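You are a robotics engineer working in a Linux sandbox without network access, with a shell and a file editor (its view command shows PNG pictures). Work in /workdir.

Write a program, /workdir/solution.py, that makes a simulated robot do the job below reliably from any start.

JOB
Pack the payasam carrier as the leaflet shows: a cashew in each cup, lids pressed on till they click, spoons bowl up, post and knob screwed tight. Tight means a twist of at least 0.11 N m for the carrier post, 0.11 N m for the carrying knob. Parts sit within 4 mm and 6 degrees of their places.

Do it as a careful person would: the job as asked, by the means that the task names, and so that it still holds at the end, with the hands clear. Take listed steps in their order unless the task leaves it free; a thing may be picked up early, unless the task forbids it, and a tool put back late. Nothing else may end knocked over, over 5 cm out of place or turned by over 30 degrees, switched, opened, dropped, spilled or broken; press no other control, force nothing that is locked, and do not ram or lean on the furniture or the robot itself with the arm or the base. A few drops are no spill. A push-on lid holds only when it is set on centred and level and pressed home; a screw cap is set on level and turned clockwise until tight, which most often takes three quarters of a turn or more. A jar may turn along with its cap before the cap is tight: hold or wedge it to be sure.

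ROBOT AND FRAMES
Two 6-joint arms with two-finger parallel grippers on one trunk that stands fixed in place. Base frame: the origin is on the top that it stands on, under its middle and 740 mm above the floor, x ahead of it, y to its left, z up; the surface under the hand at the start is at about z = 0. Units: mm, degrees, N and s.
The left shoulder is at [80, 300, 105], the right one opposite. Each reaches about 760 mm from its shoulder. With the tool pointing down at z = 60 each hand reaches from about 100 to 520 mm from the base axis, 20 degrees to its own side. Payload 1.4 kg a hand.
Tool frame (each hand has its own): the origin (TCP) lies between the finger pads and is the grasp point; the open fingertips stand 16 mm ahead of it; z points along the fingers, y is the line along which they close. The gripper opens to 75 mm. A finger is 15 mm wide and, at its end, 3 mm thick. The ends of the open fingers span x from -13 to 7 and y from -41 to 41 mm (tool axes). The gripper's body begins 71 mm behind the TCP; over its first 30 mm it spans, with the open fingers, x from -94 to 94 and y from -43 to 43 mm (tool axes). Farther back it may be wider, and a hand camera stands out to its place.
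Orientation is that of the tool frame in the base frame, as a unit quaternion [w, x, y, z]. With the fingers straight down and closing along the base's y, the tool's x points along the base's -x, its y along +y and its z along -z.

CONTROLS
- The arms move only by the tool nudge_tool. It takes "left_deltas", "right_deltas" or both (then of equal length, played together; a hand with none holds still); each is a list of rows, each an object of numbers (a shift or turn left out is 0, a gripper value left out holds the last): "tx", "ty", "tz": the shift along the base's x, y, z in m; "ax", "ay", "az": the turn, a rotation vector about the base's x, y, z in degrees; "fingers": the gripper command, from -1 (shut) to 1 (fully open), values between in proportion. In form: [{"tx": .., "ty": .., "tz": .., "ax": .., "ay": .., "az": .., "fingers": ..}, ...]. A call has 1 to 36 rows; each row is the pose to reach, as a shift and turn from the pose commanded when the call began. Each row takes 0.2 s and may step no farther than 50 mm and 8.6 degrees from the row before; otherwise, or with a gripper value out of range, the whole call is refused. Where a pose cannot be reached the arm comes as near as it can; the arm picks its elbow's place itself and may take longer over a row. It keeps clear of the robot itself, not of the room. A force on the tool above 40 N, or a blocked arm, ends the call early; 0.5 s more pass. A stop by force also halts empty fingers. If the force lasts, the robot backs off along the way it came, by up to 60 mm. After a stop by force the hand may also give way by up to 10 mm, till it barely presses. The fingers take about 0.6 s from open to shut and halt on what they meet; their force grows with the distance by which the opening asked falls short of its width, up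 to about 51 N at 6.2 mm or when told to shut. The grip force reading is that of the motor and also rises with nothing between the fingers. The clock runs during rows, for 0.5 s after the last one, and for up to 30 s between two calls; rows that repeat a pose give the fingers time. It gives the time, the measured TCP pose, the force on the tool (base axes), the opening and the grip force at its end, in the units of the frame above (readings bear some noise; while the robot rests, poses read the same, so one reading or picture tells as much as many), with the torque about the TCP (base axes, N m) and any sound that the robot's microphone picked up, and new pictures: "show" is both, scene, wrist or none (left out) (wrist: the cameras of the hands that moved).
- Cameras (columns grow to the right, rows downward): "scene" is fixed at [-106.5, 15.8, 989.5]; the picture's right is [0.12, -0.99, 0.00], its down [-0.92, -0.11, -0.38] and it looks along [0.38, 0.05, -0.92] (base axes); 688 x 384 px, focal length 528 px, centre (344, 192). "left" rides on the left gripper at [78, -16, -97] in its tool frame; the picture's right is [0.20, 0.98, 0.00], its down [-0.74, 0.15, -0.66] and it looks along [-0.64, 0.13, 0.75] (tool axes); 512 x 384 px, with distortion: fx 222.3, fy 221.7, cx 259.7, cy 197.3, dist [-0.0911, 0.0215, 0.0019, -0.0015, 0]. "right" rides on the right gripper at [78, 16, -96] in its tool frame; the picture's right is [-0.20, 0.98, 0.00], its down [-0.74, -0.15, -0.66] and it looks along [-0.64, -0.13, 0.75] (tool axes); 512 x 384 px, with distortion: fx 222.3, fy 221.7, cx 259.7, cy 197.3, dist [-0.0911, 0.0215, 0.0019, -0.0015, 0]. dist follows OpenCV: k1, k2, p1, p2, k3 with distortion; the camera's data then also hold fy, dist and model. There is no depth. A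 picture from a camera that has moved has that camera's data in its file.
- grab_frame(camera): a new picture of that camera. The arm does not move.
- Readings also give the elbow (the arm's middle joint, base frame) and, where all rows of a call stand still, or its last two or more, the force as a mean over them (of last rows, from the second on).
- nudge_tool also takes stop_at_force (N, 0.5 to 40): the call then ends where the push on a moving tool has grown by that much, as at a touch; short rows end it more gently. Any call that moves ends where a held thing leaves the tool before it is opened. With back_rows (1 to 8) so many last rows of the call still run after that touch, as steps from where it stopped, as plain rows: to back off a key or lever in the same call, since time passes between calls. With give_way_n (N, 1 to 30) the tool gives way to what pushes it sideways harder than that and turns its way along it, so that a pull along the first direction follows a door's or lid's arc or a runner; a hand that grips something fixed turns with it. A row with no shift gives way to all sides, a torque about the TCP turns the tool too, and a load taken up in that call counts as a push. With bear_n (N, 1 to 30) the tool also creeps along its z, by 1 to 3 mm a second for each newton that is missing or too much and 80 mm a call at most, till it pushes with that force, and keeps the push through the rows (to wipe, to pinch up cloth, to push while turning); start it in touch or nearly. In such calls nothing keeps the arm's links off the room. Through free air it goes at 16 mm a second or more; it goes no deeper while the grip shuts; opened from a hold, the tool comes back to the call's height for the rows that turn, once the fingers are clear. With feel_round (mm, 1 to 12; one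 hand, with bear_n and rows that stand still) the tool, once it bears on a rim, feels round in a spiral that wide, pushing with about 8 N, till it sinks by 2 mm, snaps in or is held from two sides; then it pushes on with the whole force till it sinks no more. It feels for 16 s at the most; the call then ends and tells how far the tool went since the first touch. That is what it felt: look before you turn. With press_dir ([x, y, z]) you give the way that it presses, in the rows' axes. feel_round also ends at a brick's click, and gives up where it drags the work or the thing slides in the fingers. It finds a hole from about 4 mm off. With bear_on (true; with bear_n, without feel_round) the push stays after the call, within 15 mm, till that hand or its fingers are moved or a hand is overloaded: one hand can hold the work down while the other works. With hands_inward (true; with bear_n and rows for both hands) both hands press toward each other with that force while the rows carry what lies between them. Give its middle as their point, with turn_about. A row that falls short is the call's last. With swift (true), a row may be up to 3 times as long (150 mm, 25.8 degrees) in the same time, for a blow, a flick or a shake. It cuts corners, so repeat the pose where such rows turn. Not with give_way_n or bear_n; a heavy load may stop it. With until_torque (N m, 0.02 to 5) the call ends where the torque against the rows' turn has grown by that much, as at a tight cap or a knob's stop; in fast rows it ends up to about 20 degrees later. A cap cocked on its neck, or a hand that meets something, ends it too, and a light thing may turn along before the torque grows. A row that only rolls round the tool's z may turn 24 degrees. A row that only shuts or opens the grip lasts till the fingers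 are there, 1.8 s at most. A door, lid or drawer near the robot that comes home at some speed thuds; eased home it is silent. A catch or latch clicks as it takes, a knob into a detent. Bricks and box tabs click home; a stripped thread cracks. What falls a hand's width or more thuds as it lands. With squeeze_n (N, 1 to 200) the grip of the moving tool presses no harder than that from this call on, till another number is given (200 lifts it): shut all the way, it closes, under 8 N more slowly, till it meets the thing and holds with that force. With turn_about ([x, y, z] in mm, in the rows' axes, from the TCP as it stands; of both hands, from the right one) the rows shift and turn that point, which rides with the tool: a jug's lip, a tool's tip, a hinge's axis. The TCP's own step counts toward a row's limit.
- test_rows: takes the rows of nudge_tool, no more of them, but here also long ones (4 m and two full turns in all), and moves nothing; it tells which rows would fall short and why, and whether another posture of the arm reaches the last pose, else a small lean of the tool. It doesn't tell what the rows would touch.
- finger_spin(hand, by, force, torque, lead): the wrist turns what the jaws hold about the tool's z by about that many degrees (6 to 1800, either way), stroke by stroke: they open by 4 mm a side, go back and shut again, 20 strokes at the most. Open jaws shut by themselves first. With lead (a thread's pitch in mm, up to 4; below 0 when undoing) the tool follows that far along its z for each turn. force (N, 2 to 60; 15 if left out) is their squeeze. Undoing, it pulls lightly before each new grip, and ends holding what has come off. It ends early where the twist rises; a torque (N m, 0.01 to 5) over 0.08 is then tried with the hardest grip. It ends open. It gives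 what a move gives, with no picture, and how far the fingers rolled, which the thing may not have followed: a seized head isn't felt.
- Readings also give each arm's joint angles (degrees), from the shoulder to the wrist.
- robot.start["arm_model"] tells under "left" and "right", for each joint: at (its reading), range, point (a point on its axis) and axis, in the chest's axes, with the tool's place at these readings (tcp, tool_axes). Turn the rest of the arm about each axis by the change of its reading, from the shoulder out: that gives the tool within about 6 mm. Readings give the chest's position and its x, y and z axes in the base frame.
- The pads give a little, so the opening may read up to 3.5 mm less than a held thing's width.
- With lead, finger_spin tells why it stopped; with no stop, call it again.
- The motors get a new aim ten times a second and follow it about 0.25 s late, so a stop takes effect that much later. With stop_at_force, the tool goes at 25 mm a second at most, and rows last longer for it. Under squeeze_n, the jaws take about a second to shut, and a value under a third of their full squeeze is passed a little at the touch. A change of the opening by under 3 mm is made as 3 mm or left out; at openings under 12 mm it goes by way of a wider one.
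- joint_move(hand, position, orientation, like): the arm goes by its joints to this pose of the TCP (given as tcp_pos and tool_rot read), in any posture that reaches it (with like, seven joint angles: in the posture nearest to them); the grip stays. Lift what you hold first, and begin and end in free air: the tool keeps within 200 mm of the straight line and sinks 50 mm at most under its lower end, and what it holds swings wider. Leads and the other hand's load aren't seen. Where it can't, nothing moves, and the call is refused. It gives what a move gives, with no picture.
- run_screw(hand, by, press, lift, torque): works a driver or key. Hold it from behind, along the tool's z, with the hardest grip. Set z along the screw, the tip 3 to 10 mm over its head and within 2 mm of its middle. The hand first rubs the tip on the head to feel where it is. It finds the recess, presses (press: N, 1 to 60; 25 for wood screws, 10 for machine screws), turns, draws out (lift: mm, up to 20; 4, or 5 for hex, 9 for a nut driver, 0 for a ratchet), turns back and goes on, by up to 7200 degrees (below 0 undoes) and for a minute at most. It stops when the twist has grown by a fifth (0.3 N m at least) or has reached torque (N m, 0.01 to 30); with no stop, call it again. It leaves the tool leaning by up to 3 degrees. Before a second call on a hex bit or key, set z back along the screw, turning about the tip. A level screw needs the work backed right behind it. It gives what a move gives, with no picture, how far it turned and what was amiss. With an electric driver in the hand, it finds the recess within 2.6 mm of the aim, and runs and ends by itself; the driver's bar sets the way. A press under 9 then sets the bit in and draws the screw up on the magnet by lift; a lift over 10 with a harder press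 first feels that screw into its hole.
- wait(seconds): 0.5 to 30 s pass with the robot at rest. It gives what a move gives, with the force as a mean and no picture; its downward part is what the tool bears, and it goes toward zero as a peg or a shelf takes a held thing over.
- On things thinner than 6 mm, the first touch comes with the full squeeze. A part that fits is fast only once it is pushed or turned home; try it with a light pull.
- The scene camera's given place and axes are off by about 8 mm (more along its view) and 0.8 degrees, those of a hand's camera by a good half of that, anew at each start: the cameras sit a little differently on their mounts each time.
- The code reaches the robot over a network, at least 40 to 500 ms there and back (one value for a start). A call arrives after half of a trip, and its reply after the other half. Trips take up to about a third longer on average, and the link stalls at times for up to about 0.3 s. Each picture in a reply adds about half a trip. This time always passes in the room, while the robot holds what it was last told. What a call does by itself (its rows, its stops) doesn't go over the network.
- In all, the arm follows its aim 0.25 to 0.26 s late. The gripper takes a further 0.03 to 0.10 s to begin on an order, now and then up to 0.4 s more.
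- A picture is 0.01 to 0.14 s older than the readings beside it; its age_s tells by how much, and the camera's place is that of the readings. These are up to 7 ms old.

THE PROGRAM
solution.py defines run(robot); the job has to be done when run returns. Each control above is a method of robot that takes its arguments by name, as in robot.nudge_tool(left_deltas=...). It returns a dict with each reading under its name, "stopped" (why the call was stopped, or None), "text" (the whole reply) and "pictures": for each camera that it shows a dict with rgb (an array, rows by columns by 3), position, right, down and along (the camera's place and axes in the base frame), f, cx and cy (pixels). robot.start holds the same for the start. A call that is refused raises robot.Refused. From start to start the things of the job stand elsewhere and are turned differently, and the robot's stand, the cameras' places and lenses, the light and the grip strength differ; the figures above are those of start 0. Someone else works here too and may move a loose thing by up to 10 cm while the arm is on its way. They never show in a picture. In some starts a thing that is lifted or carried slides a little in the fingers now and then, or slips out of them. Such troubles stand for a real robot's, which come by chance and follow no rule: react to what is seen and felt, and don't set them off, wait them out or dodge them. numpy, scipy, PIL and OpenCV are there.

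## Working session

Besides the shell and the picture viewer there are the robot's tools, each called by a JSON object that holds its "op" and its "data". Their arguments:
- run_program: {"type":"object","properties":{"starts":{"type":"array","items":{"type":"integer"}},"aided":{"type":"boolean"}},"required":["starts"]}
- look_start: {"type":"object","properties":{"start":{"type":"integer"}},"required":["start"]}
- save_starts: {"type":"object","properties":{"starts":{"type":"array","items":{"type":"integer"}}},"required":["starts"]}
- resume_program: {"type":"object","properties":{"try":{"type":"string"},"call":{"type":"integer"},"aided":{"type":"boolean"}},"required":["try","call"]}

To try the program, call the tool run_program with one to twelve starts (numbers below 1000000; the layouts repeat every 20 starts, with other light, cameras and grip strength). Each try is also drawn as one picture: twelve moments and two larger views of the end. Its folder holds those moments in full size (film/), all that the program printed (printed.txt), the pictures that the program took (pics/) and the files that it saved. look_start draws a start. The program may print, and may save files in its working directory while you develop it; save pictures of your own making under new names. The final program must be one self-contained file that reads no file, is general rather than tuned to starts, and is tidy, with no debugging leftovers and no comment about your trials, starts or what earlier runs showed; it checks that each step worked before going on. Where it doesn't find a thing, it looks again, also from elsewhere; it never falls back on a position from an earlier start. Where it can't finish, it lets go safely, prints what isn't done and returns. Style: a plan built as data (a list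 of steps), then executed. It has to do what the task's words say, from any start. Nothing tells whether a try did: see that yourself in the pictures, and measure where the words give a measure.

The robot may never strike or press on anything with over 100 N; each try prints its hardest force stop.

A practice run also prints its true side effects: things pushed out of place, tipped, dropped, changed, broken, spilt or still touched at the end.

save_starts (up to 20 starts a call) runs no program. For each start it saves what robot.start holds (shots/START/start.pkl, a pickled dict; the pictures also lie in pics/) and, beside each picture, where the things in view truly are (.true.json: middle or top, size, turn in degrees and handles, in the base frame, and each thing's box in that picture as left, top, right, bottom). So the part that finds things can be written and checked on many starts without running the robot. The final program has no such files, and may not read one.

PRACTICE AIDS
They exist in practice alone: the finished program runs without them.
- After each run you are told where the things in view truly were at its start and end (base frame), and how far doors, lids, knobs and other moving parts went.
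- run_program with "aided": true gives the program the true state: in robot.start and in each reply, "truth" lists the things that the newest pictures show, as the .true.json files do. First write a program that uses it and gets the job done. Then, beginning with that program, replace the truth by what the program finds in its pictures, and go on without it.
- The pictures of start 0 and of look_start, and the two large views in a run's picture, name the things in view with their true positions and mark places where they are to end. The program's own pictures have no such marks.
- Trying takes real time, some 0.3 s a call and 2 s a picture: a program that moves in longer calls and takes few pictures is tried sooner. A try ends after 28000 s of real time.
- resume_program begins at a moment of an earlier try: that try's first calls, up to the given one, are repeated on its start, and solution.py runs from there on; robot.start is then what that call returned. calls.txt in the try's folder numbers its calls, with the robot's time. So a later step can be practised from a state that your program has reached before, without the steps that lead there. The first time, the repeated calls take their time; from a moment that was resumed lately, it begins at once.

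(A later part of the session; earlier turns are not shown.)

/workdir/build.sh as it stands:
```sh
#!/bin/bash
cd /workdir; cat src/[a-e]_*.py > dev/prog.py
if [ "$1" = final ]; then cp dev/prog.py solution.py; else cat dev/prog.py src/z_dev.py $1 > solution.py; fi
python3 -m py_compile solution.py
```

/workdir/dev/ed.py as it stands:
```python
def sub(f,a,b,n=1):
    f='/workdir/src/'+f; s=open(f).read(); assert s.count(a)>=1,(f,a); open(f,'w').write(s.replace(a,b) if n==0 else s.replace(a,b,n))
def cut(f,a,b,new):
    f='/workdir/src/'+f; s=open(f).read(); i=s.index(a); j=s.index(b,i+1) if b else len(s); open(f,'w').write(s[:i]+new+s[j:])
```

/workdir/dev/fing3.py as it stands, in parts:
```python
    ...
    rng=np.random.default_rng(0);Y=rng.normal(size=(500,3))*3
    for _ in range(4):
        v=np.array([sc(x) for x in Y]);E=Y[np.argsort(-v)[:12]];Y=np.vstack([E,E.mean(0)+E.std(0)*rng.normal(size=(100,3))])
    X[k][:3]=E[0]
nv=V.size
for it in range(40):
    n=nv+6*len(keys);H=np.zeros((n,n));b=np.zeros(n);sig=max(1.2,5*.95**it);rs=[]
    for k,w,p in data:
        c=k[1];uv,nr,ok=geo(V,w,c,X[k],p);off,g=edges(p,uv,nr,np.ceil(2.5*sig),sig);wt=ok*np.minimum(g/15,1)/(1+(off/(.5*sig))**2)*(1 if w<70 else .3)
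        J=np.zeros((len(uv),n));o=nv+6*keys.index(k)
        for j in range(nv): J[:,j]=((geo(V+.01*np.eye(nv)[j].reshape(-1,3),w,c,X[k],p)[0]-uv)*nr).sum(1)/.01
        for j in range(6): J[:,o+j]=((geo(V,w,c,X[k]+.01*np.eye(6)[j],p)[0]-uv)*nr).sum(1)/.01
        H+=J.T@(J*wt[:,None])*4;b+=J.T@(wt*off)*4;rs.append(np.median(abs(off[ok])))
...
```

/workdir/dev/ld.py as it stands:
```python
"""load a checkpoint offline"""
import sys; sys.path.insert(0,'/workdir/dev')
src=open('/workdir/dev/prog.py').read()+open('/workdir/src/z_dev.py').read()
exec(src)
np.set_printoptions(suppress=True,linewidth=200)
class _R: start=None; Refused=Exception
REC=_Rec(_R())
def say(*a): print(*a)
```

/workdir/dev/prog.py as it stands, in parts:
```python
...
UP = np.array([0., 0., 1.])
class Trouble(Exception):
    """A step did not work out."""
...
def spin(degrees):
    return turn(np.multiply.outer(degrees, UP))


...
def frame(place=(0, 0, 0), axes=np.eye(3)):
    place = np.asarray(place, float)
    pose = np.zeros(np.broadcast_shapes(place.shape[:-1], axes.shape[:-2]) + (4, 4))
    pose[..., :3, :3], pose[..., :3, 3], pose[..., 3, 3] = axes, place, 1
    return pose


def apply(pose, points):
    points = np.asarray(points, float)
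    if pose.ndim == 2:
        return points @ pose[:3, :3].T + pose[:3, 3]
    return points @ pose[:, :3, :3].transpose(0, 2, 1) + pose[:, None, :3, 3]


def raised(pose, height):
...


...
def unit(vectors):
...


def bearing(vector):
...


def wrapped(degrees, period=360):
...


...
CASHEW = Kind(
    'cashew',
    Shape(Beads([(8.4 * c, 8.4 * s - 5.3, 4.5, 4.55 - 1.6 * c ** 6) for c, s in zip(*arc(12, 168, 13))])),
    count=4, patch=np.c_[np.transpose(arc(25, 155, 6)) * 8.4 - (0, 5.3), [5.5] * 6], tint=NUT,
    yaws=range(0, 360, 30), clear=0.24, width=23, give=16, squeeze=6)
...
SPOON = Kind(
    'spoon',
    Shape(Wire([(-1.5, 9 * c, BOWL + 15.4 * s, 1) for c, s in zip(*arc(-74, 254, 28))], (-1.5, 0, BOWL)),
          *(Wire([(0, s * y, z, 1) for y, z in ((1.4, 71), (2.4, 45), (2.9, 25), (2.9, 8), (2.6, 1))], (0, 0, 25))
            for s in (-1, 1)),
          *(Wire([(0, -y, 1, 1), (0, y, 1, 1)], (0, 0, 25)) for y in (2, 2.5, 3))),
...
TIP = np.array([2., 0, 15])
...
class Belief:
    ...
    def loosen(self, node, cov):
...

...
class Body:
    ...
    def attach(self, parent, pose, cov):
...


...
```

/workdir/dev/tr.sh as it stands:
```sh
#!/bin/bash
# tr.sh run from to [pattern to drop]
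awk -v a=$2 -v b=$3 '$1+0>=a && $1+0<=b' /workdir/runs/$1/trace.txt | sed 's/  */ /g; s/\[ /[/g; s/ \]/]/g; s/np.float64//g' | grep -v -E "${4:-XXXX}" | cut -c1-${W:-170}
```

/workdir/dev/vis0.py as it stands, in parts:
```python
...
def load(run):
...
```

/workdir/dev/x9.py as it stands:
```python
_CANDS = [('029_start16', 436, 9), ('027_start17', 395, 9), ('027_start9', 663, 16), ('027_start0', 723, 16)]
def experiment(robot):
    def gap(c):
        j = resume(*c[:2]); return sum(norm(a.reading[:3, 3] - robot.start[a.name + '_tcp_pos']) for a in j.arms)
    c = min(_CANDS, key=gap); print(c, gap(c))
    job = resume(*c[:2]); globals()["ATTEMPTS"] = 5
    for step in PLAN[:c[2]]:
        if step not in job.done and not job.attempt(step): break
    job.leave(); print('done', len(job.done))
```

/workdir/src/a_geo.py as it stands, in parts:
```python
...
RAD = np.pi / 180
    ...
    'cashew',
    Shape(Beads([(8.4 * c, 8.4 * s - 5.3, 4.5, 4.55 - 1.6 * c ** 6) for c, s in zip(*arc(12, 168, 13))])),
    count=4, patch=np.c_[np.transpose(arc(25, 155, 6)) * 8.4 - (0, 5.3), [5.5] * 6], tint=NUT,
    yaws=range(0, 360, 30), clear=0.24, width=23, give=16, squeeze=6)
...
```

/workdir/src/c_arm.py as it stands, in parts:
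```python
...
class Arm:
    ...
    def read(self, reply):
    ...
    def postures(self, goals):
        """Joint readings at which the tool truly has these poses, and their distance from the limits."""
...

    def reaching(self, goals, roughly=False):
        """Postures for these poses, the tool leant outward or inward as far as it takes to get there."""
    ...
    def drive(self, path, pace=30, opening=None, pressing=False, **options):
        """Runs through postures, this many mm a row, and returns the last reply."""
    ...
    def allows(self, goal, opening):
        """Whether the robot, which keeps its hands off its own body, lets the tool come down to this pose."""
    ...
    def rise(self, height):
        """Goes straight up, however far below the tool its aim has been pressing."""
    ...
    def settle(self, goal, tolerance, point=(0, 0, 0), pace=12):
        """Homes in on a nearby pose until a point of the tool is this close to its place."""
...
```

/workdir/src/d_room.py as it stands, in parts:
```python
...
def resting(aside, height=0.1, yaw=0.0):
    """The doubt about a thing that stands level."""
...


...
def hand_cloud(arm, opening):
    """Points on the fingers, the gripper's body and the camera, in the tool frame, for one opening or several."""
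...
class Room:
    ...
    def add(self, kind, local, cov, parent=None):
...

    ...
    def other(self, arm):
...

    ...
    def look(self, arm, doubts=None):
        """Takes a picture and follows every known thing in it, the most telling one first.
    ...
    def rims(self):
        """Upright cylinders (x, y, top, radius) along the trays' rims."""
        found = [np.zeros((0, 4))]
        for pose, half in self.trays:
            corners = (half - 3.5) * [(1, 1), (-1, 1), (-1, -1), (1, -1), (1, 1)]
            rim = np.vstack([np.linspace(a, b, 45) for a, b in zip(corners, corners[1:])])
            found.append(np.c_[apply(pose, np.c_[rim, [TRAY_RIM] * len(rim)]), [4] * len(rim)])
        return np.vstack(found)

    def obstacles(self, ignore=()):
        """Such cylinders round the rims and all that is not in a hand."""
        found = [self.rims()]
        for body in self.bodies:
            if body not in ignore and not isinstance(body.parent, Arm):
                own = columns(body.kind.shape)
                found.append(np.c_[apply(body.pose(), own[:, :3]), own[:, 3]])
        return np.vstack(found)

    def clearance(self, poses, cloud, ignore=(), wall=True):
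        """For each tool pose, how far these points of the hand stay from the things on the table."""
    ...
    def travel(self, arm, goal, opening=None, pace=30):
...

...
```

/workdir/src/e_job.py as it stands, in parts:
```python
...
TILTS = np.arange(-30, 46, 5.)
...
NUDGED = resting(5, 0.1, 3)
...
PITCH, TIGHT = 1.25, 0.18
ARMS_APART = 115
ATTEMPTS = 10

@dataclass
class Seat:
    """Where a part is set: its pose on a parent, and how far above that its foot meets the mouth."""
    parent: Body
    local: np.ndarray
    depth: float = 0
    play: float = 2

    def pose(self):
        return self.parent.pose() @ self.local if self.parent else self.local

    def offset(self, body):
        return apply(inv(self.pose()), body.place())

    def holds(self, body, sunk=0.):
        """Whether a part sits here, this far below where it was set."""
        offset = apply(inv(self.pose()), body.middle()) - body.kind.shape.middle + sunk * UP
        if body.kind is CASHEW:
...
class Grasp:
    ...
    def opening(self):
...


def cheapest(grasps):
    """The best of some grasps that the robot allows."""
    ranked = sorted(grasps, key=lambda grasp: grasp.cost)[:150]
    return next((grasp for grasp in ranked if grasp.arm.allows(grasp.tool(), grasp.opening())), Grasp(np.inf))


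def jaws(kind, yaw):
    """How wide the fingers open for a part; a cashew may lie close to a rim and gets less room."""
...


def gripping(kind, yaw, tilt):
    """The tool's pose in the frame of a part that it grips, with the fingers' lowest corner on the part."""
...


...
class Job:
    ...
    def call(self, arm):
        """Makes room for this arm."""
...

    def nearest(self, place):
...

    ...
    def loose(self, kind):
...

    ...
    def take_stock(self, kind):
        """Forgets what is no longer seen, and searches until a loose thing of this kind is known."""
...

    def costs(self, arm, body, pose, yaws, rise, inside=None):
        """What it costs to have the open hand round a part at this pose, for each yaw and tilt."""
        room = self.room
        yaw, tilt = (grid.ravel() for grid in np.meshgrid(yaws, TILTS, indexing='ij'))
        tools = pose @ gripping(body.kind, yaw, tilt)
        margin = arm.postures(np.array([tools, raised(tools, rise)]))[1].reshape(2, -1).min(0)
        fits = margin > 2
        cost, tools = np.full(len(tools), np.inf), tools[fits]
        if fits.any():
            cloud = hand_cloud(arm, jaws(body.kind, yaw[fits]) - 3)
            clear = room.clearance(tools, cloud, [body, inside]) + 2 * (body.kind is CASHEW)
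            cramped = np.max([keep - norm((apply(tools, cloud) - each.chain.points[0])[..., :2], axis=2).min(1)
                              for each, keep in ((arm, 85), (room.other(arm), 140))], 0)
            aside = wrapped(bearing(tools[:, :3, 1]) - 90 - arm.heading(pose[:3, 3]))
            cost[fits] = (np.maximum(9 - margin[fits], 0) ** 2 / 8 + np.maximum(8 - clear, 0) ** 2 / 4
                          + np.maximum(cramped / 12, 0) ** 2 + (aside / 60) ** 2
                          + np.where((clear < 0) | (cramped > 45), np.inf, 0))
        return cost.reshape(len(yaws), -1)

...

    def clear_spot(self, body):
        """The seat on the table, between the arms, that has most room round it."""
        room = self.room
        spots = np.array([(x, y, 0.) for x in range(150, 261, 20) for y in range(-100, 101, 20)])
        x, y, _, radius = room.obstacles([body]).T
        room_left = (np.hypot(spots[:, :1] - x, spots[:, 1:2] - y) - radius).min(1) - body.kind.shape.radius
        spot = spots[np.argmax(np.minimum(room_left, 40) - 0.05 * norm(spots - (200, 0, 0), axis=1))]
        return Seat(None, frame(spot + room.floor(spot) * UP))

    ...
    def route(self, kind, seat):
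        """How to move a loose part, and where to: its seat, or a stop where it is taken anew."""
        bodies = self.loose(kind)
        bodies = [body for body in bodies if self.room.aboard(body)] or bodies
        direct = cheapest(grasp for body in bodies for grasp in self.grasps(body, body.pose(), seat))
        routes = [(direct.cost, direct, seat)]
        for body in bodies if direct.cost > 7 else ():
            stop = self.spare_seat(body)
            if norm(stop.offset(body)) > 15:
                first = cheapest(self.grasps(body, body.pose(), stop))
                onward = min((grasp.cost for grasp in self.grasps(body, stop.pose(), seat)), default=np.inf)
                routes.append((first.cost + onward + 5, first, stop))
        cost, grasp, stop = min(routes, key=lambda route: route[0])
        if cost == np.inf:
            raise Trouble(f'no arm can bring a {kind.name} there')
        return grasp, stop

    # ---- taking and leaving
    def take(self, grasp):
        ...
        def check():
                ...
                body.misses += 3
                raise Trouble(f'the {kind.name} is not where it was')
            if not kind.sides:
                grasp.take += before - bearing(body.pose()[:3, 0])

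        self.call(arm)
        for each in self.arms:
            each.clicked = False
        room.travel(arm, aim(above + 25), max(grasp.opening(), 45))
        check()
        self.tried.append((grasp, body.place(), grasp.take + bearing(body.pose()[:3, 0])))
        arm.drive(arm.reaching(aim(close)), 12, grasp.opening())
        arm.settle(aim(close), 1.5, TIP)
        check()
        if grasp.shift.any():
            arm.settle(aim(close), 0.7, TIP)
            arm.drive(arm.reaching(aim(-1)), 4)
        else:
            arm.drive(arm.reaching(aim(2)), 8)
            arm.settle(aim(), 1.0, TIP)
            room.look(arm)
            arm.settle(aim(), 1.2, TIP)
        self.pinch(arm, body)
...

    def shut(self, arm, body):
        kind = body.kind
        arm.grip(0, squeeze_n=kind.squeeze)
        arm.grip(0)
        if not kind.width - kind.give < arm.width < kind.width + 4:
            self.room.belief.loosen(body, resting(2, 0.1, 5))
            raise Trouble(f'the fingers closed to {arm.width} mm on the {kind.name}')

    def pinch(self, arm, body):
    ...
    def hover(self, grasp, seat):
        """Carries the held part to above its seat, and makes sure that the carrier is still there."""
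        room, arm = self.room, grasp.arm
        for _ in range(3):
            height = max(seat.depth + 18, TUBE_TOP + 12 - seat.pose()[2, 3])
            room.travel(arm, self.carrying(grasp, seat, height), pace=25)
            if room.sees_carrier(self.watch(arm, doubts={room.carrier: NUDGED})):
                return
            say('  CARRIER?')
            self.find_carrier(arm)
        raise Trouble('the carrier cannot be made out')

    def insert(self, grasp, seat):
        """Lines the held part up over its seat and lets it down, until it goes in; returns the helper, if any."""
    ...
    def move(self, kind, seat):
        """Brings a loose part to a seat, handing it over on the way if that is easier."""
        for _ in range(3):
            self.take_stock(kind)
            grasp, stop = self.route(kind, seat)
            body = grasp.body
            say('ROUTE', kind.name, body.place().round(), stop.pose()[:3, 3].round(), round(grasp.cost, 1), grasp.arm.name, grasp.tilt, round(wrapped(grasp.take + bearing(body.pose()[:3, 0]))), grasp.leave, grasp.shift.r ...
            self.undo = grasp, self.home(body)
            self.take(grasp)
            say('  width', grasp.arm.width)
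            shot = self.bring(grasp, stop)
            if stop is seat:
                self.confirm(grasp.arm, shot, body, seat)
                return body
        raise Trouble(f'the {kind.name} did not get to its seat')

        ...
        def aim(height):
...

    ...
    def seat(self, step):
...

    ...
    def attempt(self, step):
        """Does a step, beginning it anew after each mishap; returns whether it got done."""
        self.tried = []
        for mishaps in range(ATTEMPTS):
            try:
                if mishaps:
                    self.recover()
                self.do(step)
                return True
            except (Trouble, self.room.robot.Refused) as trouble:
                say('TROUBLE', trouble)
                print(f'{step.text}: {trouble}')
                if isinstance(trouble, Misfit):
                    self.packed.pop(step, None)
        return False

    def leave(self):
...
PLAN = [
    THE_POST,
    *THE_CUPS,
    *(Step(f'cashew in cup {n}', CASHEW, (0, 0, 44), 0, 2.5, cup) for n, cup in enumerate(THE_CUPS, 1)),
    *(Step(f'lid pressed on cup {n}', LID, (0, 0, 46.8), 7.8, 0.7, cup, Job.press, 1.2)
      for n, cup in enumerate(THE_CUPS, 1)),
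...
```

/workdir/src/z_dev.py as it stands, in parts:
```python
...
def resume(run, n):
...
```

```bash
cd /workdir && export OMP_NUM_THREADS=1 && python3 - <<'E'
import sys; sys.path.insert(0,'dev')
from ed import *
cut('e_job.py','@dataclass\nclass Grasp','def cheapest','''@dataclass
class Grasp:
    """A way to move a part: the arm, its tilt, its yaws on the part and at the seat, and how far off it closes."""
    cost: float
    body: Body = None
    arm: Arm = None
    tilt: float = 0
    take: float = 0
    leave: float = 0
    shift: np.ndarray = None
    opening: float = 0

    def tool(self, height=0.):
        return frame(self.shift + height * UP) @ self.body.pose() @ gripping(self.body.kind, self.take, self.tilt)


''')
sub('e_job.py',"grasp.arm.allows(grasp.tool(), grasp.opening())","grasp.arm.allows(grasp.tool(), grasp.opening)")
cut('e_job.py','    def costs(self','    def clear_spot','''    def costs(self, arm, body, pose, yaws, rise, opening=None, inside=None):
        """What it costs to have the open hand round a part at this pose, for each yaw and tilt."""
        room = self.room
        yaw, tilt = (grid.ravel() for grid in np.meshgrid(yaws, TILTS, indexing='ij'))
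        tools = pose @ gripping(body.kind, yaw, tilt)
        margin = arm.postures(np.array([tools, raised(tools, rise)]))[1].reshape(2, -1).min(0)
        fits = margin > 2
        cost, tools = np.full(len(tools), np.inf), tools[fits]
        if fits.any():
            cloud = hand_cloud(arm, opening or jaws(body.kind, yaw[fits]) - 1)
            clear = room.clearance(tools, cloud, [body, inside])
            cramped = np.max([keep - norm((apply(tools, cloud) - each.chain.points[0])[..., :2], axis=2).min(1)
                              for each, keep in ((arm, 85), (room.other(arm), 140))], 0)
            aside = wrapped(bearing(tools[:, :3, 1]) - 90 - arm.heading(pose[:3, 3]))
            cost[fits] = (np.maximum(9 - margin[fits], 0) ** 2 / 8 + np.maximum(8 - clear, 0) ** 2 / 4
                          + np.maximum(cramped / 10, 0) ** 2 + (aside / 60) ** 2
                          + np.where((clear < 0) | (cramped > 42), np.inf, 0))
        return cost.reshape(len(yaws), -1)

    def grasps(self, body, start, seat):
        """The ways for either arm to move a part from a pose to a seat; those like one that failed cost more."""
        kind, found, around = body.kind, [], np.arange(0, 360, 10.)
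        takes = np.array(kind.sides, float) if kind.sides else around
        leaves, headings = takes if kind is SPOON else around, takes + bearing(start[:3, 0])
        gap, away = self.room.nearest_rim(start[:3, 3])
        for arm in self.arms:
            leaving = self.costs(arm, body, seat.pose(), leaves, seat.depth + 10, kind.width + 10,
                                 seat.parent if kind is CASHEW else None)
            liking = ((TILTS - 12) / 13) ** 2 + 2 * body.misses + sum(
                1 + 5 * np.exp(-(wrapped(headings[:, None] - heading) / 30) ** 2 - ((TILTS - grasp.tilt) / 20) ** 2)
                for grasp, place, heading in self.tried if grasp.arm is arm and norm(place - start[:3, 3]) < 25)
            for shift in np.outer((0, 3, 6) if kind is CASHEW and gap < 35 else [0], away):
                along, across, _ = np.transpose(shift @ spin(headings))[..., None]
                cost = self.costs(arm, body, frame(shift) @ start, takes, 42 if kind is SPOON else 15)
                cost += liking + leaving.min(0) + np.where(abs(across) < 4, (along / 3) ** 2 + (across / 2) ** 2, np.inf)
                found += [Grasp(cost[i, k], body, arm, TILTS[k], takes[i], leaves[leaving[:, k].argmin()],
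                                shift, jaws(kind, takes[i])) for i, k in np.argwhere(cost < np.inf)]
        return found

''')
sub('e_job.py','''        cost, grasp, stop = min(routes, key=lambda route: route[0])
        if cost == np.inf:
            raise Trouble(f'no arm can bring a {kind.name} there')
        return grasp, stop
''','''        return min(routes, key=lambda route: route[0])
''')
sub('e_job.py',"room.travel(arm, aim(above + 25), max(grasp.opening(), 45))","room.travel(arm, aim(above + 25), grasp.opening if kind is CASHEW else max(grasp.opening, 45))")
sub('e_job.py',"12, grasp.opening())","12, jaws(kind, grasp.take))")
sub('e_job.py',"    def shut(self",'''    def shove(self, body):
        """Pushes a cashew along the rim that it lies at, with the fingers as a fork, to where it can be gripped."""
        room, arm, start, found = self.room, self.nearest(body.place()), body.pose(), []
        for way in np.outer((1, -1), np.cross(UP, room.nearest_rim(body.place())[1])):
            yaws = bearing(way) - bearing(start[:3, 0]) + np.add.outer((0, 180), (-10, 0, 10)).ravel()
            cost = sum(self.costs(arm, body, frame(run * way) @ start, yaws, 15, FORK) for run in (-22, 15, 50))
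            found += [Grasp(cost[i, k] + (TILTS[k] / 13) ** 2, body, arm, TILTS[k], yaws[i], 0, -22 * way, FORK)
                      for i, k in np.argwhere(cost < np.inf) if way @ unit(body.place() - arm.chain.points[0]) > -0.3]
        grasp = cheapest(found)
        if grasp.cost == np.inf:
            raise Trouble('a cashew cannot be got at')
        say('SHOVE', body.place().round(), round(grasp.cost, 1), grasp.tilt, round(wrapped(grasp.take + bearing(body.pose()[:3, 0]))), grasp.shift.round())
        self.call(arm)
        room.travel(arm, grasp.tool(30), FORK)
        room.look(arm)
        arm.settle(grasp.tool(14), 1.2, TIP)
        arm.drive(arm.reaching(frame(np.outer(np.linspace(0, -3.3, 6), grasp.shift)) @ grasp.tool(0.5)), 5)
        arm.rise(45)
        body.attach(None, frame(-3 * grasp.shift) @ start, NUDGED)
        body.misses = 3

    def shut(self''')
cut('e_job.py','''        for _ in range(3):
            self.take_stock(kind)''',"            say('ROUTE'",'''        for _ in range(4):
            self.take_stock(kind)
            cost, grasp, stop = self.route(kind, seat)
            if cost > 25 and kind is CASHEW:
                self.shove(grasp.body or self.loose(kind)[0])
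                self.tried = []
                continue
            if cost == np.inf:
                raise Trouble(f'no arm can bring a {kind.name} there')
            body = grasp.body
''')
sub('e_job.py',"ARMS_APART = 115","ARMS_APART, FORK = 115, 12")
sub('d_room.py',"(half - 3.5) *","(half - 2) *")
sub('d_room.py',"    def obstacles(self",'''    def nearest_rim(self, place):
        """How far a place is from the nearest rim, and the way off it."""
        gaps = (place - self.rims()[:, :3]) * [1, 1, 0]
        near = norm(gaps, axis=1) + 1
        return near.min(initial=999), unit(near ** -4 @ gaps)

    def obstacles(self''')
E
./build.sh dev/x9.py; cat > dev/t30.py <<'E'
exec(open('/workdir/dev/ld.py').read())
import time
for run,n in (('027_start16',410),('029_start16',555),('027_start17',366)):
    job=resume(run,n); job.tried=[]; print([(p[:3,3].round(1),round(bearing(p[:3,0]),1),h.round(1)) for p,h in job.room.trays])
    st=[s for s in PLAN if s not in job.done][0]
    for b in job.loose(st.kind):
        t=time.time(); print(run,n,b.place().round(),round(bearing(b.pose()[:3,0])),job.room.nearest_rim(b.place()))
        G=sorted(job.grasps(b,b.pose(),job.seat(st)),key=lambda g:g.cost); print(len(G))
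        for s in G[:4]: print('    ',round(s.cost,1),s.arm.name,s.tilt,'rel',round(wrapped(s.take+bearing(b.pose()[:3,0])-s.arm.heading(b.place()))),s.shift.round(),s.opening.round())
E
python3 dev/t30.py
for r in 027_start0 027_start2 027_start9 024_start3 026_start8; do python3 - $r <<'E'
exec(open('/workdir/dev/ld.py').read())
import glob,os
r=sys.argv[1]; f=sorted(glob.glob(f'/workdir/runs/{r}/ck_*'))
job=resume(r,int(f[0].split('_')[-1][:-4])); print([(p[:3,3].round(1),round(bearing(p[:3,0]),1),h.round(1)) for p,h in job.room.trays])
E
done
```

```text
[(array([276., 287.,   0.]), np.float64(90.0), array([145., 118.])), (array([ 264.8, -240.8,    0. ]), np.float64(86.3), array([143.4, 117.8]))]
027_start16 410 [143. 360.  -0.] -85 (np.float64(18.224718252857503), array([-0.99996254, -0.00865519,  0.        ]))
57
     24.1 left 0.0 rel 109 [-6. -0.  0.] 32.0
     25.2 left 30.0 rel -61 [-3. -0.  0.] 33.0
     25.3 left 25.0 rel -71 [-6. -0.  0.] 32.0
     25.3 left 30.0 rel -71 [-6. -0.  0.] 32.0
027_start16 410 [377. 193.   4.] -173 (np.float64(15.75541257199853), array([-0.99794732,  0.06404012,  0.        ]))
90
     3.8 left 30.0 rel 15 [-3.  0.  0.] 27.0
     4.7 left 35.0 rel 15 [-3.  0.  0.] 27.0
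     4.7 left 30.0 rel 25 [-3.  0.  0.] 27.0
     5.4 left 35.0 rel 25 [-3.  0.  0.] 27.0
[(array([276., 287.,   0.]), np.float64(90.0), array([145., 118.])), (array([ 264.8, -240.8,    0. ]), np.float64(86.3), array([143.4, 117.8]))]
029_start16 555 [135. 356.  -0.] -150 (np.float64(26.27872536232949), array([-0.99996307, -0.00859383,  0.        ]))
232
     19.4 left 5.0 rel 103 [-3. -0.  0.] 34.0
     19.5 left 0.0 rel 103 [-3. -0.  0.] 34.0
     19.7 left 10.0 rel 103 [-3. -0.  0.] 34.0
     20.3 left 0.0 rel 103 [-0. -0.  0.] 34.0
[(array([275., 287.,   0.]), np.float64(90.0), array([145., 117.])), (array([ 274. , -242.4,    0. ]), np.float64(89.3), array([144.3, 117. ]))]
027_start17 366 [197. 376.   4.] 82 (np.float64(38.0208130808016), array([ 0.9042048 , -0.42709913,  0.        ]))
348
     0.4 left 10.0 rel 33 [ 0. -0.  0.] 28.0
     0.5 left 15.0 rel 33 [ 0. -0.  0.] 28.0
     0.5 left 10.0 rel 43 [ 0. -0.  0.] 27.0
     0.6 left 15.0 rel 43 [ 0. -0.  0.] 27.0
027_start17 366 [375. 390.   4.] 3 (np.float64(15.97770601094745), array([-0.99382633, -0.1109469 ,  0.        ]))
221
     2.7 left 20.0 rel -12 [-3. -0.  0.] 27.0
     2.7 left 25.0 rel -12 [-3. -0.  0.] 27.0
     3.3 left 30.0 rel -12 [-3. -0.  0.] 27.0
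     3.9 left 20.0 rel -22 [-3. -0.  0.] 27.0
027_start17 366 [142. 218.  -0.] -157 (np.float64(19.392770807207278), array([-0.99991562,  0.0129902 ,  0.        ]))
289
     9.1 left 0.0 rel -112 [-3.  0.  0.] 27.0
     9.7 left 5.0 rel -112 [-3.  0.  0.] 27.0
     10.1 left 5.0 rel 48 [-3.  0.  0.] 28.0
     10.2 left 0.0 rel -102 [-3.  0.  0.] 27.0
[(array([ 322., -193.,    0.]), np.float64(90.0), array([145., 120.])), (array([312.2, 341.2,   0. ]), np.float64(2.9), array([118.9, 143.9]))]
[(array([327.1, 337.6,   0. ]), np.float64(89.4), array([145.6, 118.3])), (array([ 317., -197.,    0.]), np.float64(0.0), array([119., 145.]))]
[(array([ 321.5, -443. ,    0. ]), np.float64(89.2), array([144.5, 117.6])), (array([321.8,  90.3,   0. ]), np.float64(89.4), array([147.4, 120.9]))]
[(array([277., 287.,   0.]), np.float64(90.0), array([145., 119.])), (array([ 276., -242.,    0.]), np.float64(90.0), array([144., 118.]))]
[(array([ 327., -143.,    0.]), np.float64(90.0), array([145., 119.])), (array([323., 385.,   0.]), np.float64(0.0), array([119., 145.]))]
```

```bash
cd /workdir && export OMP_NUM_THREADS=1 && python3 - <<'E'
import sys; sys.path.insert(0,'dev')
from ed import *
sub('e_job.py','''            if cost > 25 and kind is CASHEW:
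                self.shove(grasp.body or self.loose(kind)[0])
                self.tried = []
                continue
''','''            if kind is CASHEW and cost > 20 and self.shove(grasp.body or self.loose(kind)[0]):
                continue
''')
sub('e_job.py',"            raise Trouble('a cashew cannot be got at')\n","            return False\n")
sub('e_job.py','''NUDGED)
        body.misses = 3

    def shut''','''NUDGED)
        body.misses = 3
        return True

    def shut''')
sub('e_job.py','"""Pushes a cashew along the rim that it lies at, with the fingers as a fork, to where it can be gripped."""','"""Pushes a hemmed-in cashew along the rim, with the fingers as a fork; returns whether there was a way."""')
E
./build.sh dev/x9.py
```

```text
(no output)
```

{"op": "resume_program", "data": {"try": "029_start16", "call": 436, "aided": true}}

```text
start 16: the program ran to its end; ended at 870 s after 162 calls; force stops 0; side effects: none; picture: runs/032_start16/film.png
truly, at the start (base frame, mm): carrier base middle [273.0, 25.0, 22.0], turned -88.0 degrees; fried cashew middle [197.0, 375.0, 9.0], turned 90.0 degrees; payasam spoon middle [359.0, -144.0, 56.0], turned -93.0 degrees; payasam cup middle [257.0, 326.0, 32.0], turned -142.0 degrees; fried cashew middle [144.0, 359.0, 5.0], turned -78.0 degrees; payasam spoon middle [356.0, -194.0, 56.0], turned -93.0 degrees; fried cashew middle [379.0, 193.0, 9.0], turned -169.0 degrees; payasam spoon middle [354.0, -244.0, 56.0], turned -93.0 degrees; payasam cup middle [303.0, 240.0, 32.0], turned -83.0 degrees; fried cashew middle [323.0, 401.0, 9.0], turned -2.0 degrees; payasam spoon middle [351.0, -294.0, 56.0], turned -93.0 degrees; keeper plate middle [200.0, -329.0, 10.0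], turned 87.0 degrees; thick washer middle [287.0, -298.0, 8.0], turned 87.0 degrees; cup lid middle [198.0, -140.0, 10.0], turned 87.0 degrees; cup lid middle [193.0, -225.0, 10.0], turned 87.0 degrees; cup lid middle [282.0, -145.0, 10.0], turned 87.0 degrees
truly, at the end (base frame, mm): carrier base middle [273.0, 25.0, 22.0], turned -88.0 degrees; payasam cup middle [234.0, -16.0, 35.0], turned 31.0 degrees; fried cashew middle [309.0, 67.0, 52.0], turned -25.0 degrees; payasam spoon middle [359.0, -144.0, 56.0], turned -93.0 degrees; payasam cup middle [311.0, 67.0, 35.0], turned -159.0 degrees; fried cashew middle [233.0, -15.0, 52.0], turned -96.0 degrees; payasam spoon middle [356.0, -194.0, 56.0], turned -93.0 degrees; payasam cup middle [314.0, -13.0, 35.0], turned -29.0 degrees; fried cashew middle [230.0, 65.0, 52.0], turned 130.0 degrees; payasam spoon middle [354.0, -244.0, 56.0], turned -93.0 degrees; payasam cup middle [231.0, 64.0, 35.0], turned -134.0 degrees; fried cashew middle [311.0, -9.0, 52.0], turned -126.0 degrees; payasam spoon middle [351.0, -294.0, 56.0], turned -93.0 degrees; keeper plate middle [200.0, -329.0, 10.0], turned 87.0 degrees; thick washer middle [287.0, -298.0, 8.0], turned 87.0 degrees; cup lid middle [198.0, -140.0, 10.0], turned 87.0 degrees
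('029_start16', 436, 9) 0.7814813337867214
done 9
real 77 cpu 10
```

```bash
cd /workdir && W=200 dev/tr.sh 032_start16 410 3000 'so far' | head -50
```

```text
436 STEP 8 cashew in cup 4
554 SHOVE [143. 360. -0.] 31.3 -20.0 90 [0. -22. 0.]
556 look l [0.3 -0.2 0.1]
558 settle 2 [-0.9 -0.4 16.8] -> [0.1 0.1 -1.2] [0.2 -0.2 -0.3]
560 LOST cashew [142. 426. -0.]
562 look l [0. 0. 0.]
564 look l [0. 0. 0.]
566 look l [0. 0. 0.]
566 NOTICED cashew [138. 416. 0.] 0.26 0.42
568 ROUTE cashew [138. 416. 0.] [234. -15. 52.] 1.7 left 20.0 0 0.0 [-0. 0. 0.] direct
570 look l [0.2 0.5 0.5] cashew:0.45/1.0>[1.6 -2.2 -0.1 -0. 0. -17.3]
571 settle 0 [0.3 1. 0.5] -> [0.3 1. 0.5] [-0.2 -0.6 -0.1]
572 look l [-0. 0.1 0.2] cashew:0.48/1.0
574 settle 1 [1.1 -1. 0.9] -> [0. -0.9 0.4] [-0.7 -0.2 0.3]
575 look l [-0.1 0.1 -0.1]
575 settle 0 [-0.2 -0.8 0.2] -> [-0.2 -0.8 0.2] [-0.7 -0.1 0.2]
579 look l [-0. 0. -0.] cashew:0.51/0.7>[0.7 2.4 -0.2 -3.3 -0.3 1.2] ERR[-1. 2. -2.] 0/2
579 width 20.8
581 look l [-0.1 0.1 -0.4] carrier:0.38/0.3 cashew:0.41/1.0>[1.3 0.9 -3. -1.1 0.9 2.6] cashew:0.35/0.6>[0. -0.1 -0. 1. 0.8 0.7] ERR[2. -1. -3.] 2/2
582 look l [0. -0.1 0.] carrier:0.36/0.4 cashew:0.39/0.6 ERR[2. -1. -3.] 2/3
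584 settle 1 [0.4 -0.4 5.3] -> [0.5 0.1 -0.] [0.2 0.1 0.3]
585 look l [0.4 0.6 -0.5] carrier:0.38/0.3 cashew:0.53/0.6>[0.2 0.1 -1.3 -0.7 -2.2 -2.5] ERR[2. -0. -2.] 3/3
585 settle 0 [0.6 1.3 1.6] -> [0.6 1.3 1.6] [0.3 0.1 0.3]
586 first [1. 0.4 0.2] 2.9 [0. 1. 1.5]
587 look l [0.4 0.3 -0.] carrier:0.37/0.3 cashew:0.48/0.7 ERR[2. -1. -2.] 2/3
587 seen [0.9 0.9 0.3] 2.9
591 look l [-0.1 -0.1 -0.6] carrier:0.37/0.4 cashew:0.33/1.0>[-0.6 0.5 -1.6 1.1 1.1 5.3]
591 placed [-0.1 0.9 -1.5] 1.6 0.33
591 TRUE cashew [-1.3 1.5] 52.0 tilt 0 yaw -8
591 CKPT after 8 True
```

{"op": "resume_program", "data": {"try": "027_start17", "call": 395, "aided": true}}

```text
start 17: the program ran to its end; ended at 933 s after 194 calls; force stops 0; side effects: none; picture: runs/033_start17/film.png
truly, at the start (base frame, mm): carrier base middle [266.0, 26.0, 22.0], turned -89.0 degrees; payasam cup middle [205.0, 209.0, 32.0], turned 90.0 degrees; payasam spoon middle [364.0, -140.0, 56.0], turned -90.0 degrees; payasam cup middle [252.0, 313.0, 32.0], turned -21.0 degrees; payasam spoon middle [364.0, -190.0, 56.0], turned -90.0 degrees; payasam cup middle [297.0, 212.0, 32.0], turned 44.0 degrees; fried cashew middle [143.0, 217.0, 5.0], turned -149.0 degrees; payasam spoon middle [364.0, -240.0, 56.0], turned -90.0 degrees; payasam cup middle [359.0, 311.0, 32.0], turned -9.0 degrees; fried cashew middle [375.0, 391.0, 9.0], turned 11.0 degrees; payasam spoon middle [364.0, -290.0, 56.0], turned -90.0 degrees; keeper plate middle [215.0, -333.0, 10.0], turned 90.0 degrees; thick washer middle [289.0, -290.0, 8.0], turned 174.0 degrees; cup lid middle [203.0, -145.0, 10.0], turned 90.0 degrees; cup lid middle [203.0, -230.0, 10.0], turned 90.0 degrees; cup lid middle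 [287.0, -230.0, 10.0], turned 90.0 degrees
truly, at the end (base frame, mm): carrier base middle [266.0, 26.0, 22.0], turned -89.0 degrees; payasam cup middle [226.0, -16.0, 35.0], turned 80.0 degrees; fried cashew middle [299.0, 68.0, 52.0], turned -26.0 degrees; payasam spoon middle [364.0, -140.0, 56.0], turned -90.0 degrees; payasam cup middle [306.0, -12.0, 35.0], turned -82.0 degrees; fried cashew middle [228.0, -16.0, 52.0], turned 168.0 degrees; payasam spoon middle [364.0, -190.0, 56.0], turned -90.0 degrees; payasam cup middle [305.0, 68.0, 35.0], turned 54.0 degrees; fried cashew middle [224.0, 67.0, 52.0], turned 120.0 degrees; payasam spoon middle [364.0, -240.0, 56.0], turned -90.0 degrees; payasam cup middle [224.0, 67.0, 35.0], turned -69.0 degrees; fried cashew middle [302.0, -16.0, 52.0], turned -47.0 degrees; payasam spoon middle [364.0, -290.0, 56.0], turned -90.0 degrees; keeper plate middle [215.0, -333.0, 10.0], turned 90.0 degrees; thick washer middle [289.0, -290.0, 8.0], turned 174.0 degrees; cup lid middle [203.0, -145.0, 10.0], turned 90.0 degrees
('027_start17', 395, 9) 0.810055633031461
cashew in cup 4: the fingers closed to 3.1 mm on the cashew
cashew in cup 4: the cashew is not where it was
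cashew in cup 4: the fingers closed to 0.0 mm on the cashew
cashew in cup 4: the cashew slipped out of the fingers
done 9
real 233 cpu 47
```

```bash
cd /workdir; W=200 dev/tr.sh 033_start17 0 3000 'so far|look|settle' | head -50
```

```text
395 STEP 6 cashew in cup 2
395 ROUTE cashew [375. 390. 4.] [305. -12. 51.] 2.6 left 25.0 3 10.0 [-3. -0. 0.] direct
410 width 15.6
419 first [-0.9 -0.5 -0.8] 8.0 [-3.5 1.5 1.3]
420 seen [-0.8 -0.4 -0.6] 8.0
424 placed [-2.5 -3.4 -1.6] 0.4 0.35
424 TRUE cashew [-4.8 -2.6] 52.0 tilt 0 yaw 42
424 CKPT after 6 True
424 STEP 7 cashew in cup 3
431 ROUTE cashew [142. 218. -0.] [222. 67. 52.] 10.0 left 5.0 3 0.0 [-3. 0. 0.] direct
441 ! stopped in row 1 (left hand): the held thing left the tool; the commanded pose is now the measured one []
444 width 15.5
452 first [-0.2 -0.1 -0.5] 12.8 [0.9 -0.9 1.8]
453 seen [-1.8 -0.4 -0.1] 11.4
457 placed [-0.8 -0.4 0.5] 2.5 0.37
457 TRUE cashew [-1.2 1.6] 52.0 tilt 0 yaw 29
457 CKPT after 7 True
457 STEP 8 cashew in cup 4
473 NOTICED cashew [166. 280. 4.] 0.27 0.44
486 ROUTE cashew [166. 280. 4.] [224. -16. 52.] 9.6 left 0.0 -90 310.0 [0. -0. 0.] direct
495 TROUBLE the fingers closed to 3.1 mm on the cashew
505 ROUTE cashew [166. 279. 4.] [224. -16. 52.] 12.4 left 10.0 93 310.0 [0. -0. 0.] direct
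506 ! left hand out of reach, approached as far as the arm can: row 2 (row 2: the arm would meet the robot's body; short by 6.0 mm and 7.0 degrees) []
507 TROUBLE the cashew is not where it was
510 LOST cashew [166. 279. 4.]
516 NOTICED cashew [182. 290. 4.] 0.3 0.44
518 ROUTE cashew [182. 290. 4.] [224. -16. 52.] 6.8 left 0.0 40 310.0 [3. 0. 0.] direct
526 TROUBLE the fingers closed to 0.0 mm on the cashew
532 ROUTE cashew [182. 289. 4.] [224. -16. 52.] 10.6 left 15.0 95 310.0 [3. 0. 0.] direct
543 TROUBLE the cashew slipped out of the fingers
547 LOST cashew [176. 283. 0.]
553 NOTICED cashew [178. 280. 4.] 0.31 0.38
556 ROUTE cashew [178. 280. 4.] [224. -16. 52.] 16.1 left -25.0 0 220.0 [3. 0. 0.] direct
568 width 21.2
576 first [0.6 -0.6 2.1] 5.0 [0.7 -0.1 2.8]
577 seen [0.9 -0.2 2.2] 5.5
581 placed [1.7 0.9 1.3] 0.4 0.47
581 TRUE cashew [1.4 -1.2] 52.0 tilt 0 yaw -13
581 CKPT after 8 True
```

```bash
cd /workdir && W=200 dev/tr.sh 033_start17 431 444 'so far'; W=200 dev/tr.sh 033_start17 486 570 'so far|look l .0. 0. 0..$'; python3 - <<'E'
import pickle,numpy as np
s,log=pickle.load(open('runs/033_start17/log.pkl','rb'))
for i,(n,k,r) in enumerate(log,396):
    if (490<=i<=496 or 522<=i<=527 or 536<=i<=544) and 'left_tcp_pos' in r: print(i,n,len(k.get('left_deltas',[])),r['left_tcp_pos'],r['left_grip_width'],r['left_ft_force'],r['left_finger_force'],r['stopped'])
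    if n=='grab_frame' and r.get('truth') and i in (488,490,507,516,520,522,534,536,553): print(i,[(t['centre'],t['yaw']) for t in r['truth'] if 'cashew' in t['name'] and t['centre'][0]<200])
E
```

```text
431 ROUTE cashew [142. 218. -0.] [222. 67. 52.] 10.0 left 5.0 3 0.0 [-3. 0. 0.] direct
433 look l [-0.3 0.6 0.3] carrier:0.49/0.3 cashew:0.45/1.0>[1.4 -1.8 -0.1 -0. 0. 7.6]
434 settle 0 [-0.5 0.8 -0.7] -> [-0.5 0.8 -0.7] [-0. -0.1 -0.1]
435 look l [-0.3 0.2 0.2] carrier:0.49/0.3 cashew:0.45/1.0
439 settle 4 [-0.8 0.9 -0.4] -> [0.6 -0.7 0.1] [-0.4 -0.5 -0.1]
441 ! stopped in row 1 (left hand): the held thing left the tool; the commanded pose is now the measured one []
444 look l [-0.1 -0. 0.1] carrier:0.51/0.3 cashew:0.32/0.6>[1.2 -1.1 1.1 6.2 0.8 1.5] ERR[3. 0. -3.] 0/6
444 width 15.5
486 ROUTE cashew [166. 280. 4.] [224. -16. 52.] 9.6 left 0.0 -90 310.0 [0. -0. 0.] direct
488 look l [0.2 -0. 0.2] cashew:0.52/1.0>[-0.6 -0.4 -0. 0. 0. -5.8]
489 settle 0 [-0.2 0.8 0.6] -> [-0.2 0.8 0.6] [0.3 0.2 -0.1]
490 look l [0.1 0. 0.2] cashew:0.53/1.0>[0.1 -0.2 -0. 0. 0. -1.]
492 settle 1 [-0.5 0.5 1.8] -> [-0.2 -0.5 -0.1] [-0.2 -0.3 -0.1]
493 look l [0.2 -0. 0.2]
493 settle 0 [-0.1 -0.4 0.2] -> [-0.1 -0.4 0.2] [-0.3 -0.3 0.2]
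495 TROUBLE the fingers closed to 3.1 mm on the cashew
505 ROUTE cashew [166. 279. 4.] [224. -16. 52.] 12.4 left 10.0 93 310.0 [0. -0. 0.] direct
506 ! left hand out of reach, approached as far as the arm can: row 2 (row 2: the arm would meet the robot's body; short by 6.0 mm and 7.0 degrees) []
507 look l [0.6 -0.5 0.2] carrier:0.61/0.0 cashew:0.10/1.0
507 TROUBLE the cashew is not where it was
510 LOST cashew [166. 279. 4.]
512 look l [0.2 -1. -0.3] carrier:0.45/0.3
514 look l [-0. -0. -0.] carrier:0.42/0.5 post:0.17/0.7 cashew:0.19/1.0
516 look l [0.1 -0.1 0.] carrier:0.47/0.1
516 NOTICED cashew [182. 290. 4.] 0.3 0.44
518 ROUTE cashew [182. 290. 4.] [224. -16. 52.] 6.8 left 0.0 40 310.0 [3. 0. 0.] direct
520 look l [0.1 0. 0.2] cashew:0.47/1.0>[0.2 -0.5 -0.1 -0. 0. -5.3]
521 settle 0 [1.2 -0.3 1.] -> [1.2 -0.3 1.] [0.1 0.2 0.8]
522 look l [0.2 0. 0.3] cashew:0.51/1.0
523 settle 1 [1.3 -0.3 1.3] -> [0.1 0. -1.] [0.1 0.1 0.1]
526 TROUBLE the fingers closed to 0.0 mm on the cashew
532 ROUTE cashew [182. 289. 4.] [224. -16. 52.] 10.6 left 15.0 95 310.0 [3. 0. 0.] direct
534 look l [0.5 0.1 0.5] cashew:0.44/1.0>[-5.4 -7.1 -0.2 -0. -0. 20.]
535 settle 0 [0.5 0.7 0.1] -> [0.5 0.7 0.1] [0.2 0.3 0.1]
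536 look l [0.2 0. 0.3] cashew:0.42/1.0
539 settle 3 [0.5 0.5 0.5] -> [0.1 -0.6 0.5] [0.3 0.1 -0.2]
543 TROUBLE the cashew slipped out of the fingers
547 LOST cashew [176. 283. 0.]
549 look l [0.1 -0.4 -0.2] carrier:0.45/0.3
551 look l [0.1 -0.2 -0.1] carrier:0.41/0.4 cashew:0.18/1.0
553 look l [-0.2 -0.4 -0.1] carrier:0.39/0.1
553 NOTICED cashew [178. 280. 4.] 0.31 0.38
556 ROUTE cashew [178. 280. 4.] [224. -16. 52.] 16.1 left -25.0 0 220.0 [3. 0. 0.] direct
558 look l [1.2 -0.1 -0.1] carrier:0.48/0.1 cashew:0.39/1.0>[-2.6 0.2 -0. -0. 0. 8.5]
559 settle 0 [-1. 0.4 -1.1] -> [-1. 0.4 -1.1] [0.1 0.1 0.2]
560 look l [0.1 0. -0.1] carrier:0.70/0.0 cashew:0.45/1.0
563 settle 3 [-0.8 0.2 -1.1] -> [0.5 -0.3 -0.9] [0.2 -0.1 0.4]
568 look l [0.4 0.1 -0.2] carrier:0.62/0.0 cashew:0.55/0.7>[0.5 1.9 0.1 7. 1.2 -0.9] ERR[2. 1. -2.] 0/6
568 width 21.2
488 [([167.0, 280.0, 9.0], 115.0)]
490 [([167.0, 280.0, 9.0], 115.0)]
491 nudge_tool 2 [165.0, 281.2, 23.3] 29.9 [-0.5, 1.2, 1.1] 0.1 None
492 nudge_tool 1 [165.1, 280.2, 21.4] 29.9 [3.6, 0.5, 1.0] 0.0 None
494 nudge_tool 1 [159.4, 280.7, 21.4] 3.1 [0.0, -0.2, 2.3] 9.7 None
495 nudge_tool 1 [159.4, 280.7, 21.4] 3.1 [-0.8, -1.7, 2.1] 9.7 None
496 nudge_tool 1 [162.7, 279.9, 21.3] 15.0 [0.3, -0.2, 0.4] 0.1 None
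507 [([181.0, 289.0, 9.0], -59.0)]
516 [([181.0, 289.0, 9.0], -59.0)]
520 [([181.0, 289.0, 9.0], -59.0)]
522 [([181.0, 289.0, 9.0], -59.0)]
523 nudge_tool 1 [187.8, 289.5, 33.6] 36.0 [2.8, -0.1, 0.7] 0.2 None
524 nudge_tool 4 [188.8, 289.1, 21.2] 36.0 [0.2, 0.4, 2.3] 0.1 None
525 nudge_tool 1 [188.7, 288.7, 19.9] 0.0 [2.2, 0.9, 0.9] 10.1 None
526 nudge_tool 1 [188.7, 288.7, 19.9] 0.0 [1.6, 1.4, 1.9] 10.2 None
527 nudge_tool 1 [188.6, 288.7, 19.9] 12.1 [2.5, 0.8, 1.1] 0.0 None
534 [([177.0, 280.0, 9.0], -40.0)]
536 [([177.0, 280.0, 9.0], -40.0)]
537 nudge_tool 1 [181.2, 282.1, 35.0] 30.9 [0.3, 0.9, 0.9] 0.0 None
538 nudge_tool 1 [181.7, 280.6, 34.9] 30.9 [-0.4, 1.2, 0.7] 0.1 None
539 nudge_tool 1 [182.0, 281.6, 35.1] 30.9 [1.0, -0.7, 1.2] 0.2 None
540 nudge_tool 4 [181.4, 280.2, 26.3] 31.1 [0.9, -2.6, 9.3] 0.7 None
541 nudge_tool 1 [178.3, 279.6, 26.9] 16.8 [-0.2, 0.3, 11.8] 10.1 None
542 nudge_tool 1 [178.3, 279.6, 26.9] 16.8 [-0.5, -0.2, 12.4] 9.2 None
543 nudge_tool 2 [178.9, 280.4, 37.2] 0.0 [-1.2, -0.1, -1.6] 41.4 None
544 nudge_tool 1 [179.0, 280.4, 37.3] 0.0 [-1.2, 0.6, -1.3] 41.6 None
553 [([175.0, 280.0, 9.0], -45.0)]
```

```bash
cd /workdir && export OMP_NUM_THREADS=1 && python3 - <<'E'
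import sys; sys.path.insert(0,'dev')
from ed import *
sub('a_geo.py',"8.4 * s - 5.3, 4.5,","8.4 * s - 4.5, 4.5,")
sub('a_geo.py',"* 8.4 - (0, 5.3), [5.5]","* 8.4 - (0, 4.5), [5.5]")
sub('d_room.py',"(half - 2) *","(half - 0.5) *")
sub('d_room.py',"[4] * len(rim)","[3.5] * len(rim)")
sub('d_room.py',"np.linspace(a, b, 45)","np.linspace(a, b, 60)")
sub('e_job.py','''            clear = room.clearance(tools, cloud, [body, inside])
''','''            clear = room.clearance(tools, cloud, [body, inside])
            if body.kind is CASHEW and not opening:
                clear = np.minimum(clear, room.clearance(tools, hand_cloud(arm, 17), [body]))
''')
sub('e_job.py','''                cost += liking + leaving.min(0) + np.where(abs(across) < 4, (along / 3) ** 2 + (across / 2) ** 2, np.inf)
''','''                cost += liking + leaving.min(0) + np.where(abs(across) < 4, (along / 3) ** 2 + (across / 2) ** 2, np.inf)
                cost += (kind is CASHEW) * np.sin(takes[:, None] * RAD) ** 2 * (1 + abs(along))
''')
sub('e_job.py','''        check()
        self.tried.append((grasp, body.place(), grasp.take + bearing(body.pose()[:3, 0])))
''','''        check()
        self.tried.append((grasp, body.place(), grasp.take + bearing(body.pose()[:3, 0])))
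        if room.clearance(aim(), hand_cloud(arm, jaws(kind, grasp.take) - 1), [body])[0] < -2:
            raise Trouble(f'there is no room for the fingers at the {kind.name}')
''')
sub('e_job.py','''            self.room.belief.loosen(body, resting(2, 0.1, 5))
''','''            self.room.belief.loosen(body, resting(2, 0.1, 5))
            body.misses += 3 * (kind is CASHEW)
''')
E
./build.sh dev/x9.py; cat >> dev/t30.py <<'E'
job=resume('033_start17',457); job.tried=[]; st=PLAN[8]
b=job.room.add(CASHEW,frame((166,280,4),spin(-65.)),resting(1))
G=sorted(job.grasps(b,b.pose(),job.seat(st)),key=lambda g:g.cost); print(len(G))
for s in G[:8]: print('    ',round(s.cost,1),s.arm.name,s.tilt,'rel',round(wrapped(s.take+bearing(b.pose()[:3,0])-s.arm.heading(b.place()))),s.shift.round(),s.opening.round())
E
python3 dev/t30.py | cut -c1-100
```

```text
[(array([276., 287.,   0.]), np.float64(90.0), array([145., 118.])), (array([ 264.8, -240.8,    0. ]
027_start16 410 [143. 360.  -0.] -85 (np.float64(16.779207884536966), array([-0.99997517, -0.0070467
38
     30.4 left 0.0 rel 109 [-6. -0.  0.] 32.0
     30.7 left 25.0 rel -71 [-6. -0.  0.] 32.0
     30.9 left 30.0 rel -71 [-6. -0.  0.] 32.0
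     31.4 left 5.0 rel 119 [-3. -0.  0.] 33.0
027_start16 410 [377. 193.   4.] -173 (np.float64(17.16347315447097), array([-0.9973924 ,  0.0721691
96
     3.1 left 30.0 rel 15 [-3.  0.  0.] 27.0
     3.8 left 30.0 rel 15 [-0.  0.  0.] 27.0
     3.8 left 30.0 rel 25 [-3.  0.  0.] 27.0
     4.3 left 35.0 rel 15 [-3.  0.  0.] 27.0
[(array([276., 287.,   0.]), np.float64(90.0), array([145., 118.])), (array([ 264.8, -240.8,    0. ]
029_start16 555 [135. 356.  -0.] -150 (np.float64(24.747369157704107), array([-0.9999731, -0.0073348
182
     22.4 left 0.0 rel 113 [-0. -0.  0.] 33.0
     22.8 left 0.0 rel 103 [-0. -0.  0.] 34.0
     23.0 left 0.0 rel 103 [-3. -0.  0.] 34.0
     23.1 left 5.0 rel 113 [-0. -0.  0.] 33.0
[(array([275., 287.,   0.]), np.float64(90.0), array([145., 117.])), (array([ 274. , -242.4,    0. ]
027_start17 366 [197. 376.   4.] 82 (np.float64(39.49939455621133), array([ 0.90088235, -0.43406333,
348
     0.5 left 10.0 rel 33 [ 0. -0.  0.] 28.0
     0.6 left 10.0 rel 43 [ 0. -0.  0.] 27.0
     0.6 left 15.0 rel 43 [ 0. -0.  0.] 27.0
     0.6 left 15.0 rel 33 [ 0. -0.  0.] 28.0
027_start17 366 [375. 390.   4.] 3 (np.float64(17.615933516412113), array([-0.99249017, -0.12232441,
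271
     2.3 left 25.0 rel -12 [-3. -0.  0.] 27.0
     2.6 left 25.0 rel -22 [-3. -0.  0.] 27.0
     2.7 left 20.0 rel -12 [-3. -0.  0.] 27.0
     2.7 left 20.0 rel -12 [-0. -0.  0.] 27.0
027_start17 366 [142. 218.  -0.] -157 (np.float64(17.847477835667146), array([-0.99994067,  0.010892
242
     10.1 left 0.0 rel -112 [-3.  0.  0.] 27.0
     10.9 left 5.0 rel -112 [-3.  0.  0.] 27.0
     11.4 left 30.0 rel 68 [-3.  0.  0.] 27.0
     11.4 left 35.0 rel 68 [-3.  0.  0.] 27.0
8
     32.5 left -30.0 rel 6 [3. 0. 0.] 33.0
     33.0 left -30.0 rel 16 [3. 0. 0.] 34.0
     36.2 left -30.0 rel -4 [6. 0. 0.] 32.0
     37.1 left -30.0 rel 6 [6. 0. 0.] 33.0
     38.0 left -30.0 rel 16 [6. 0. 0.] 34.0
     38.5 left -30.0 rel 26 [6. 0. 0.] 35.0
     44.1 left 0.0 rel 26 [6. 0. 0.] 35.0
     46.9 left -15.0 rel 6 [6. 0. 0.] 33.0
```

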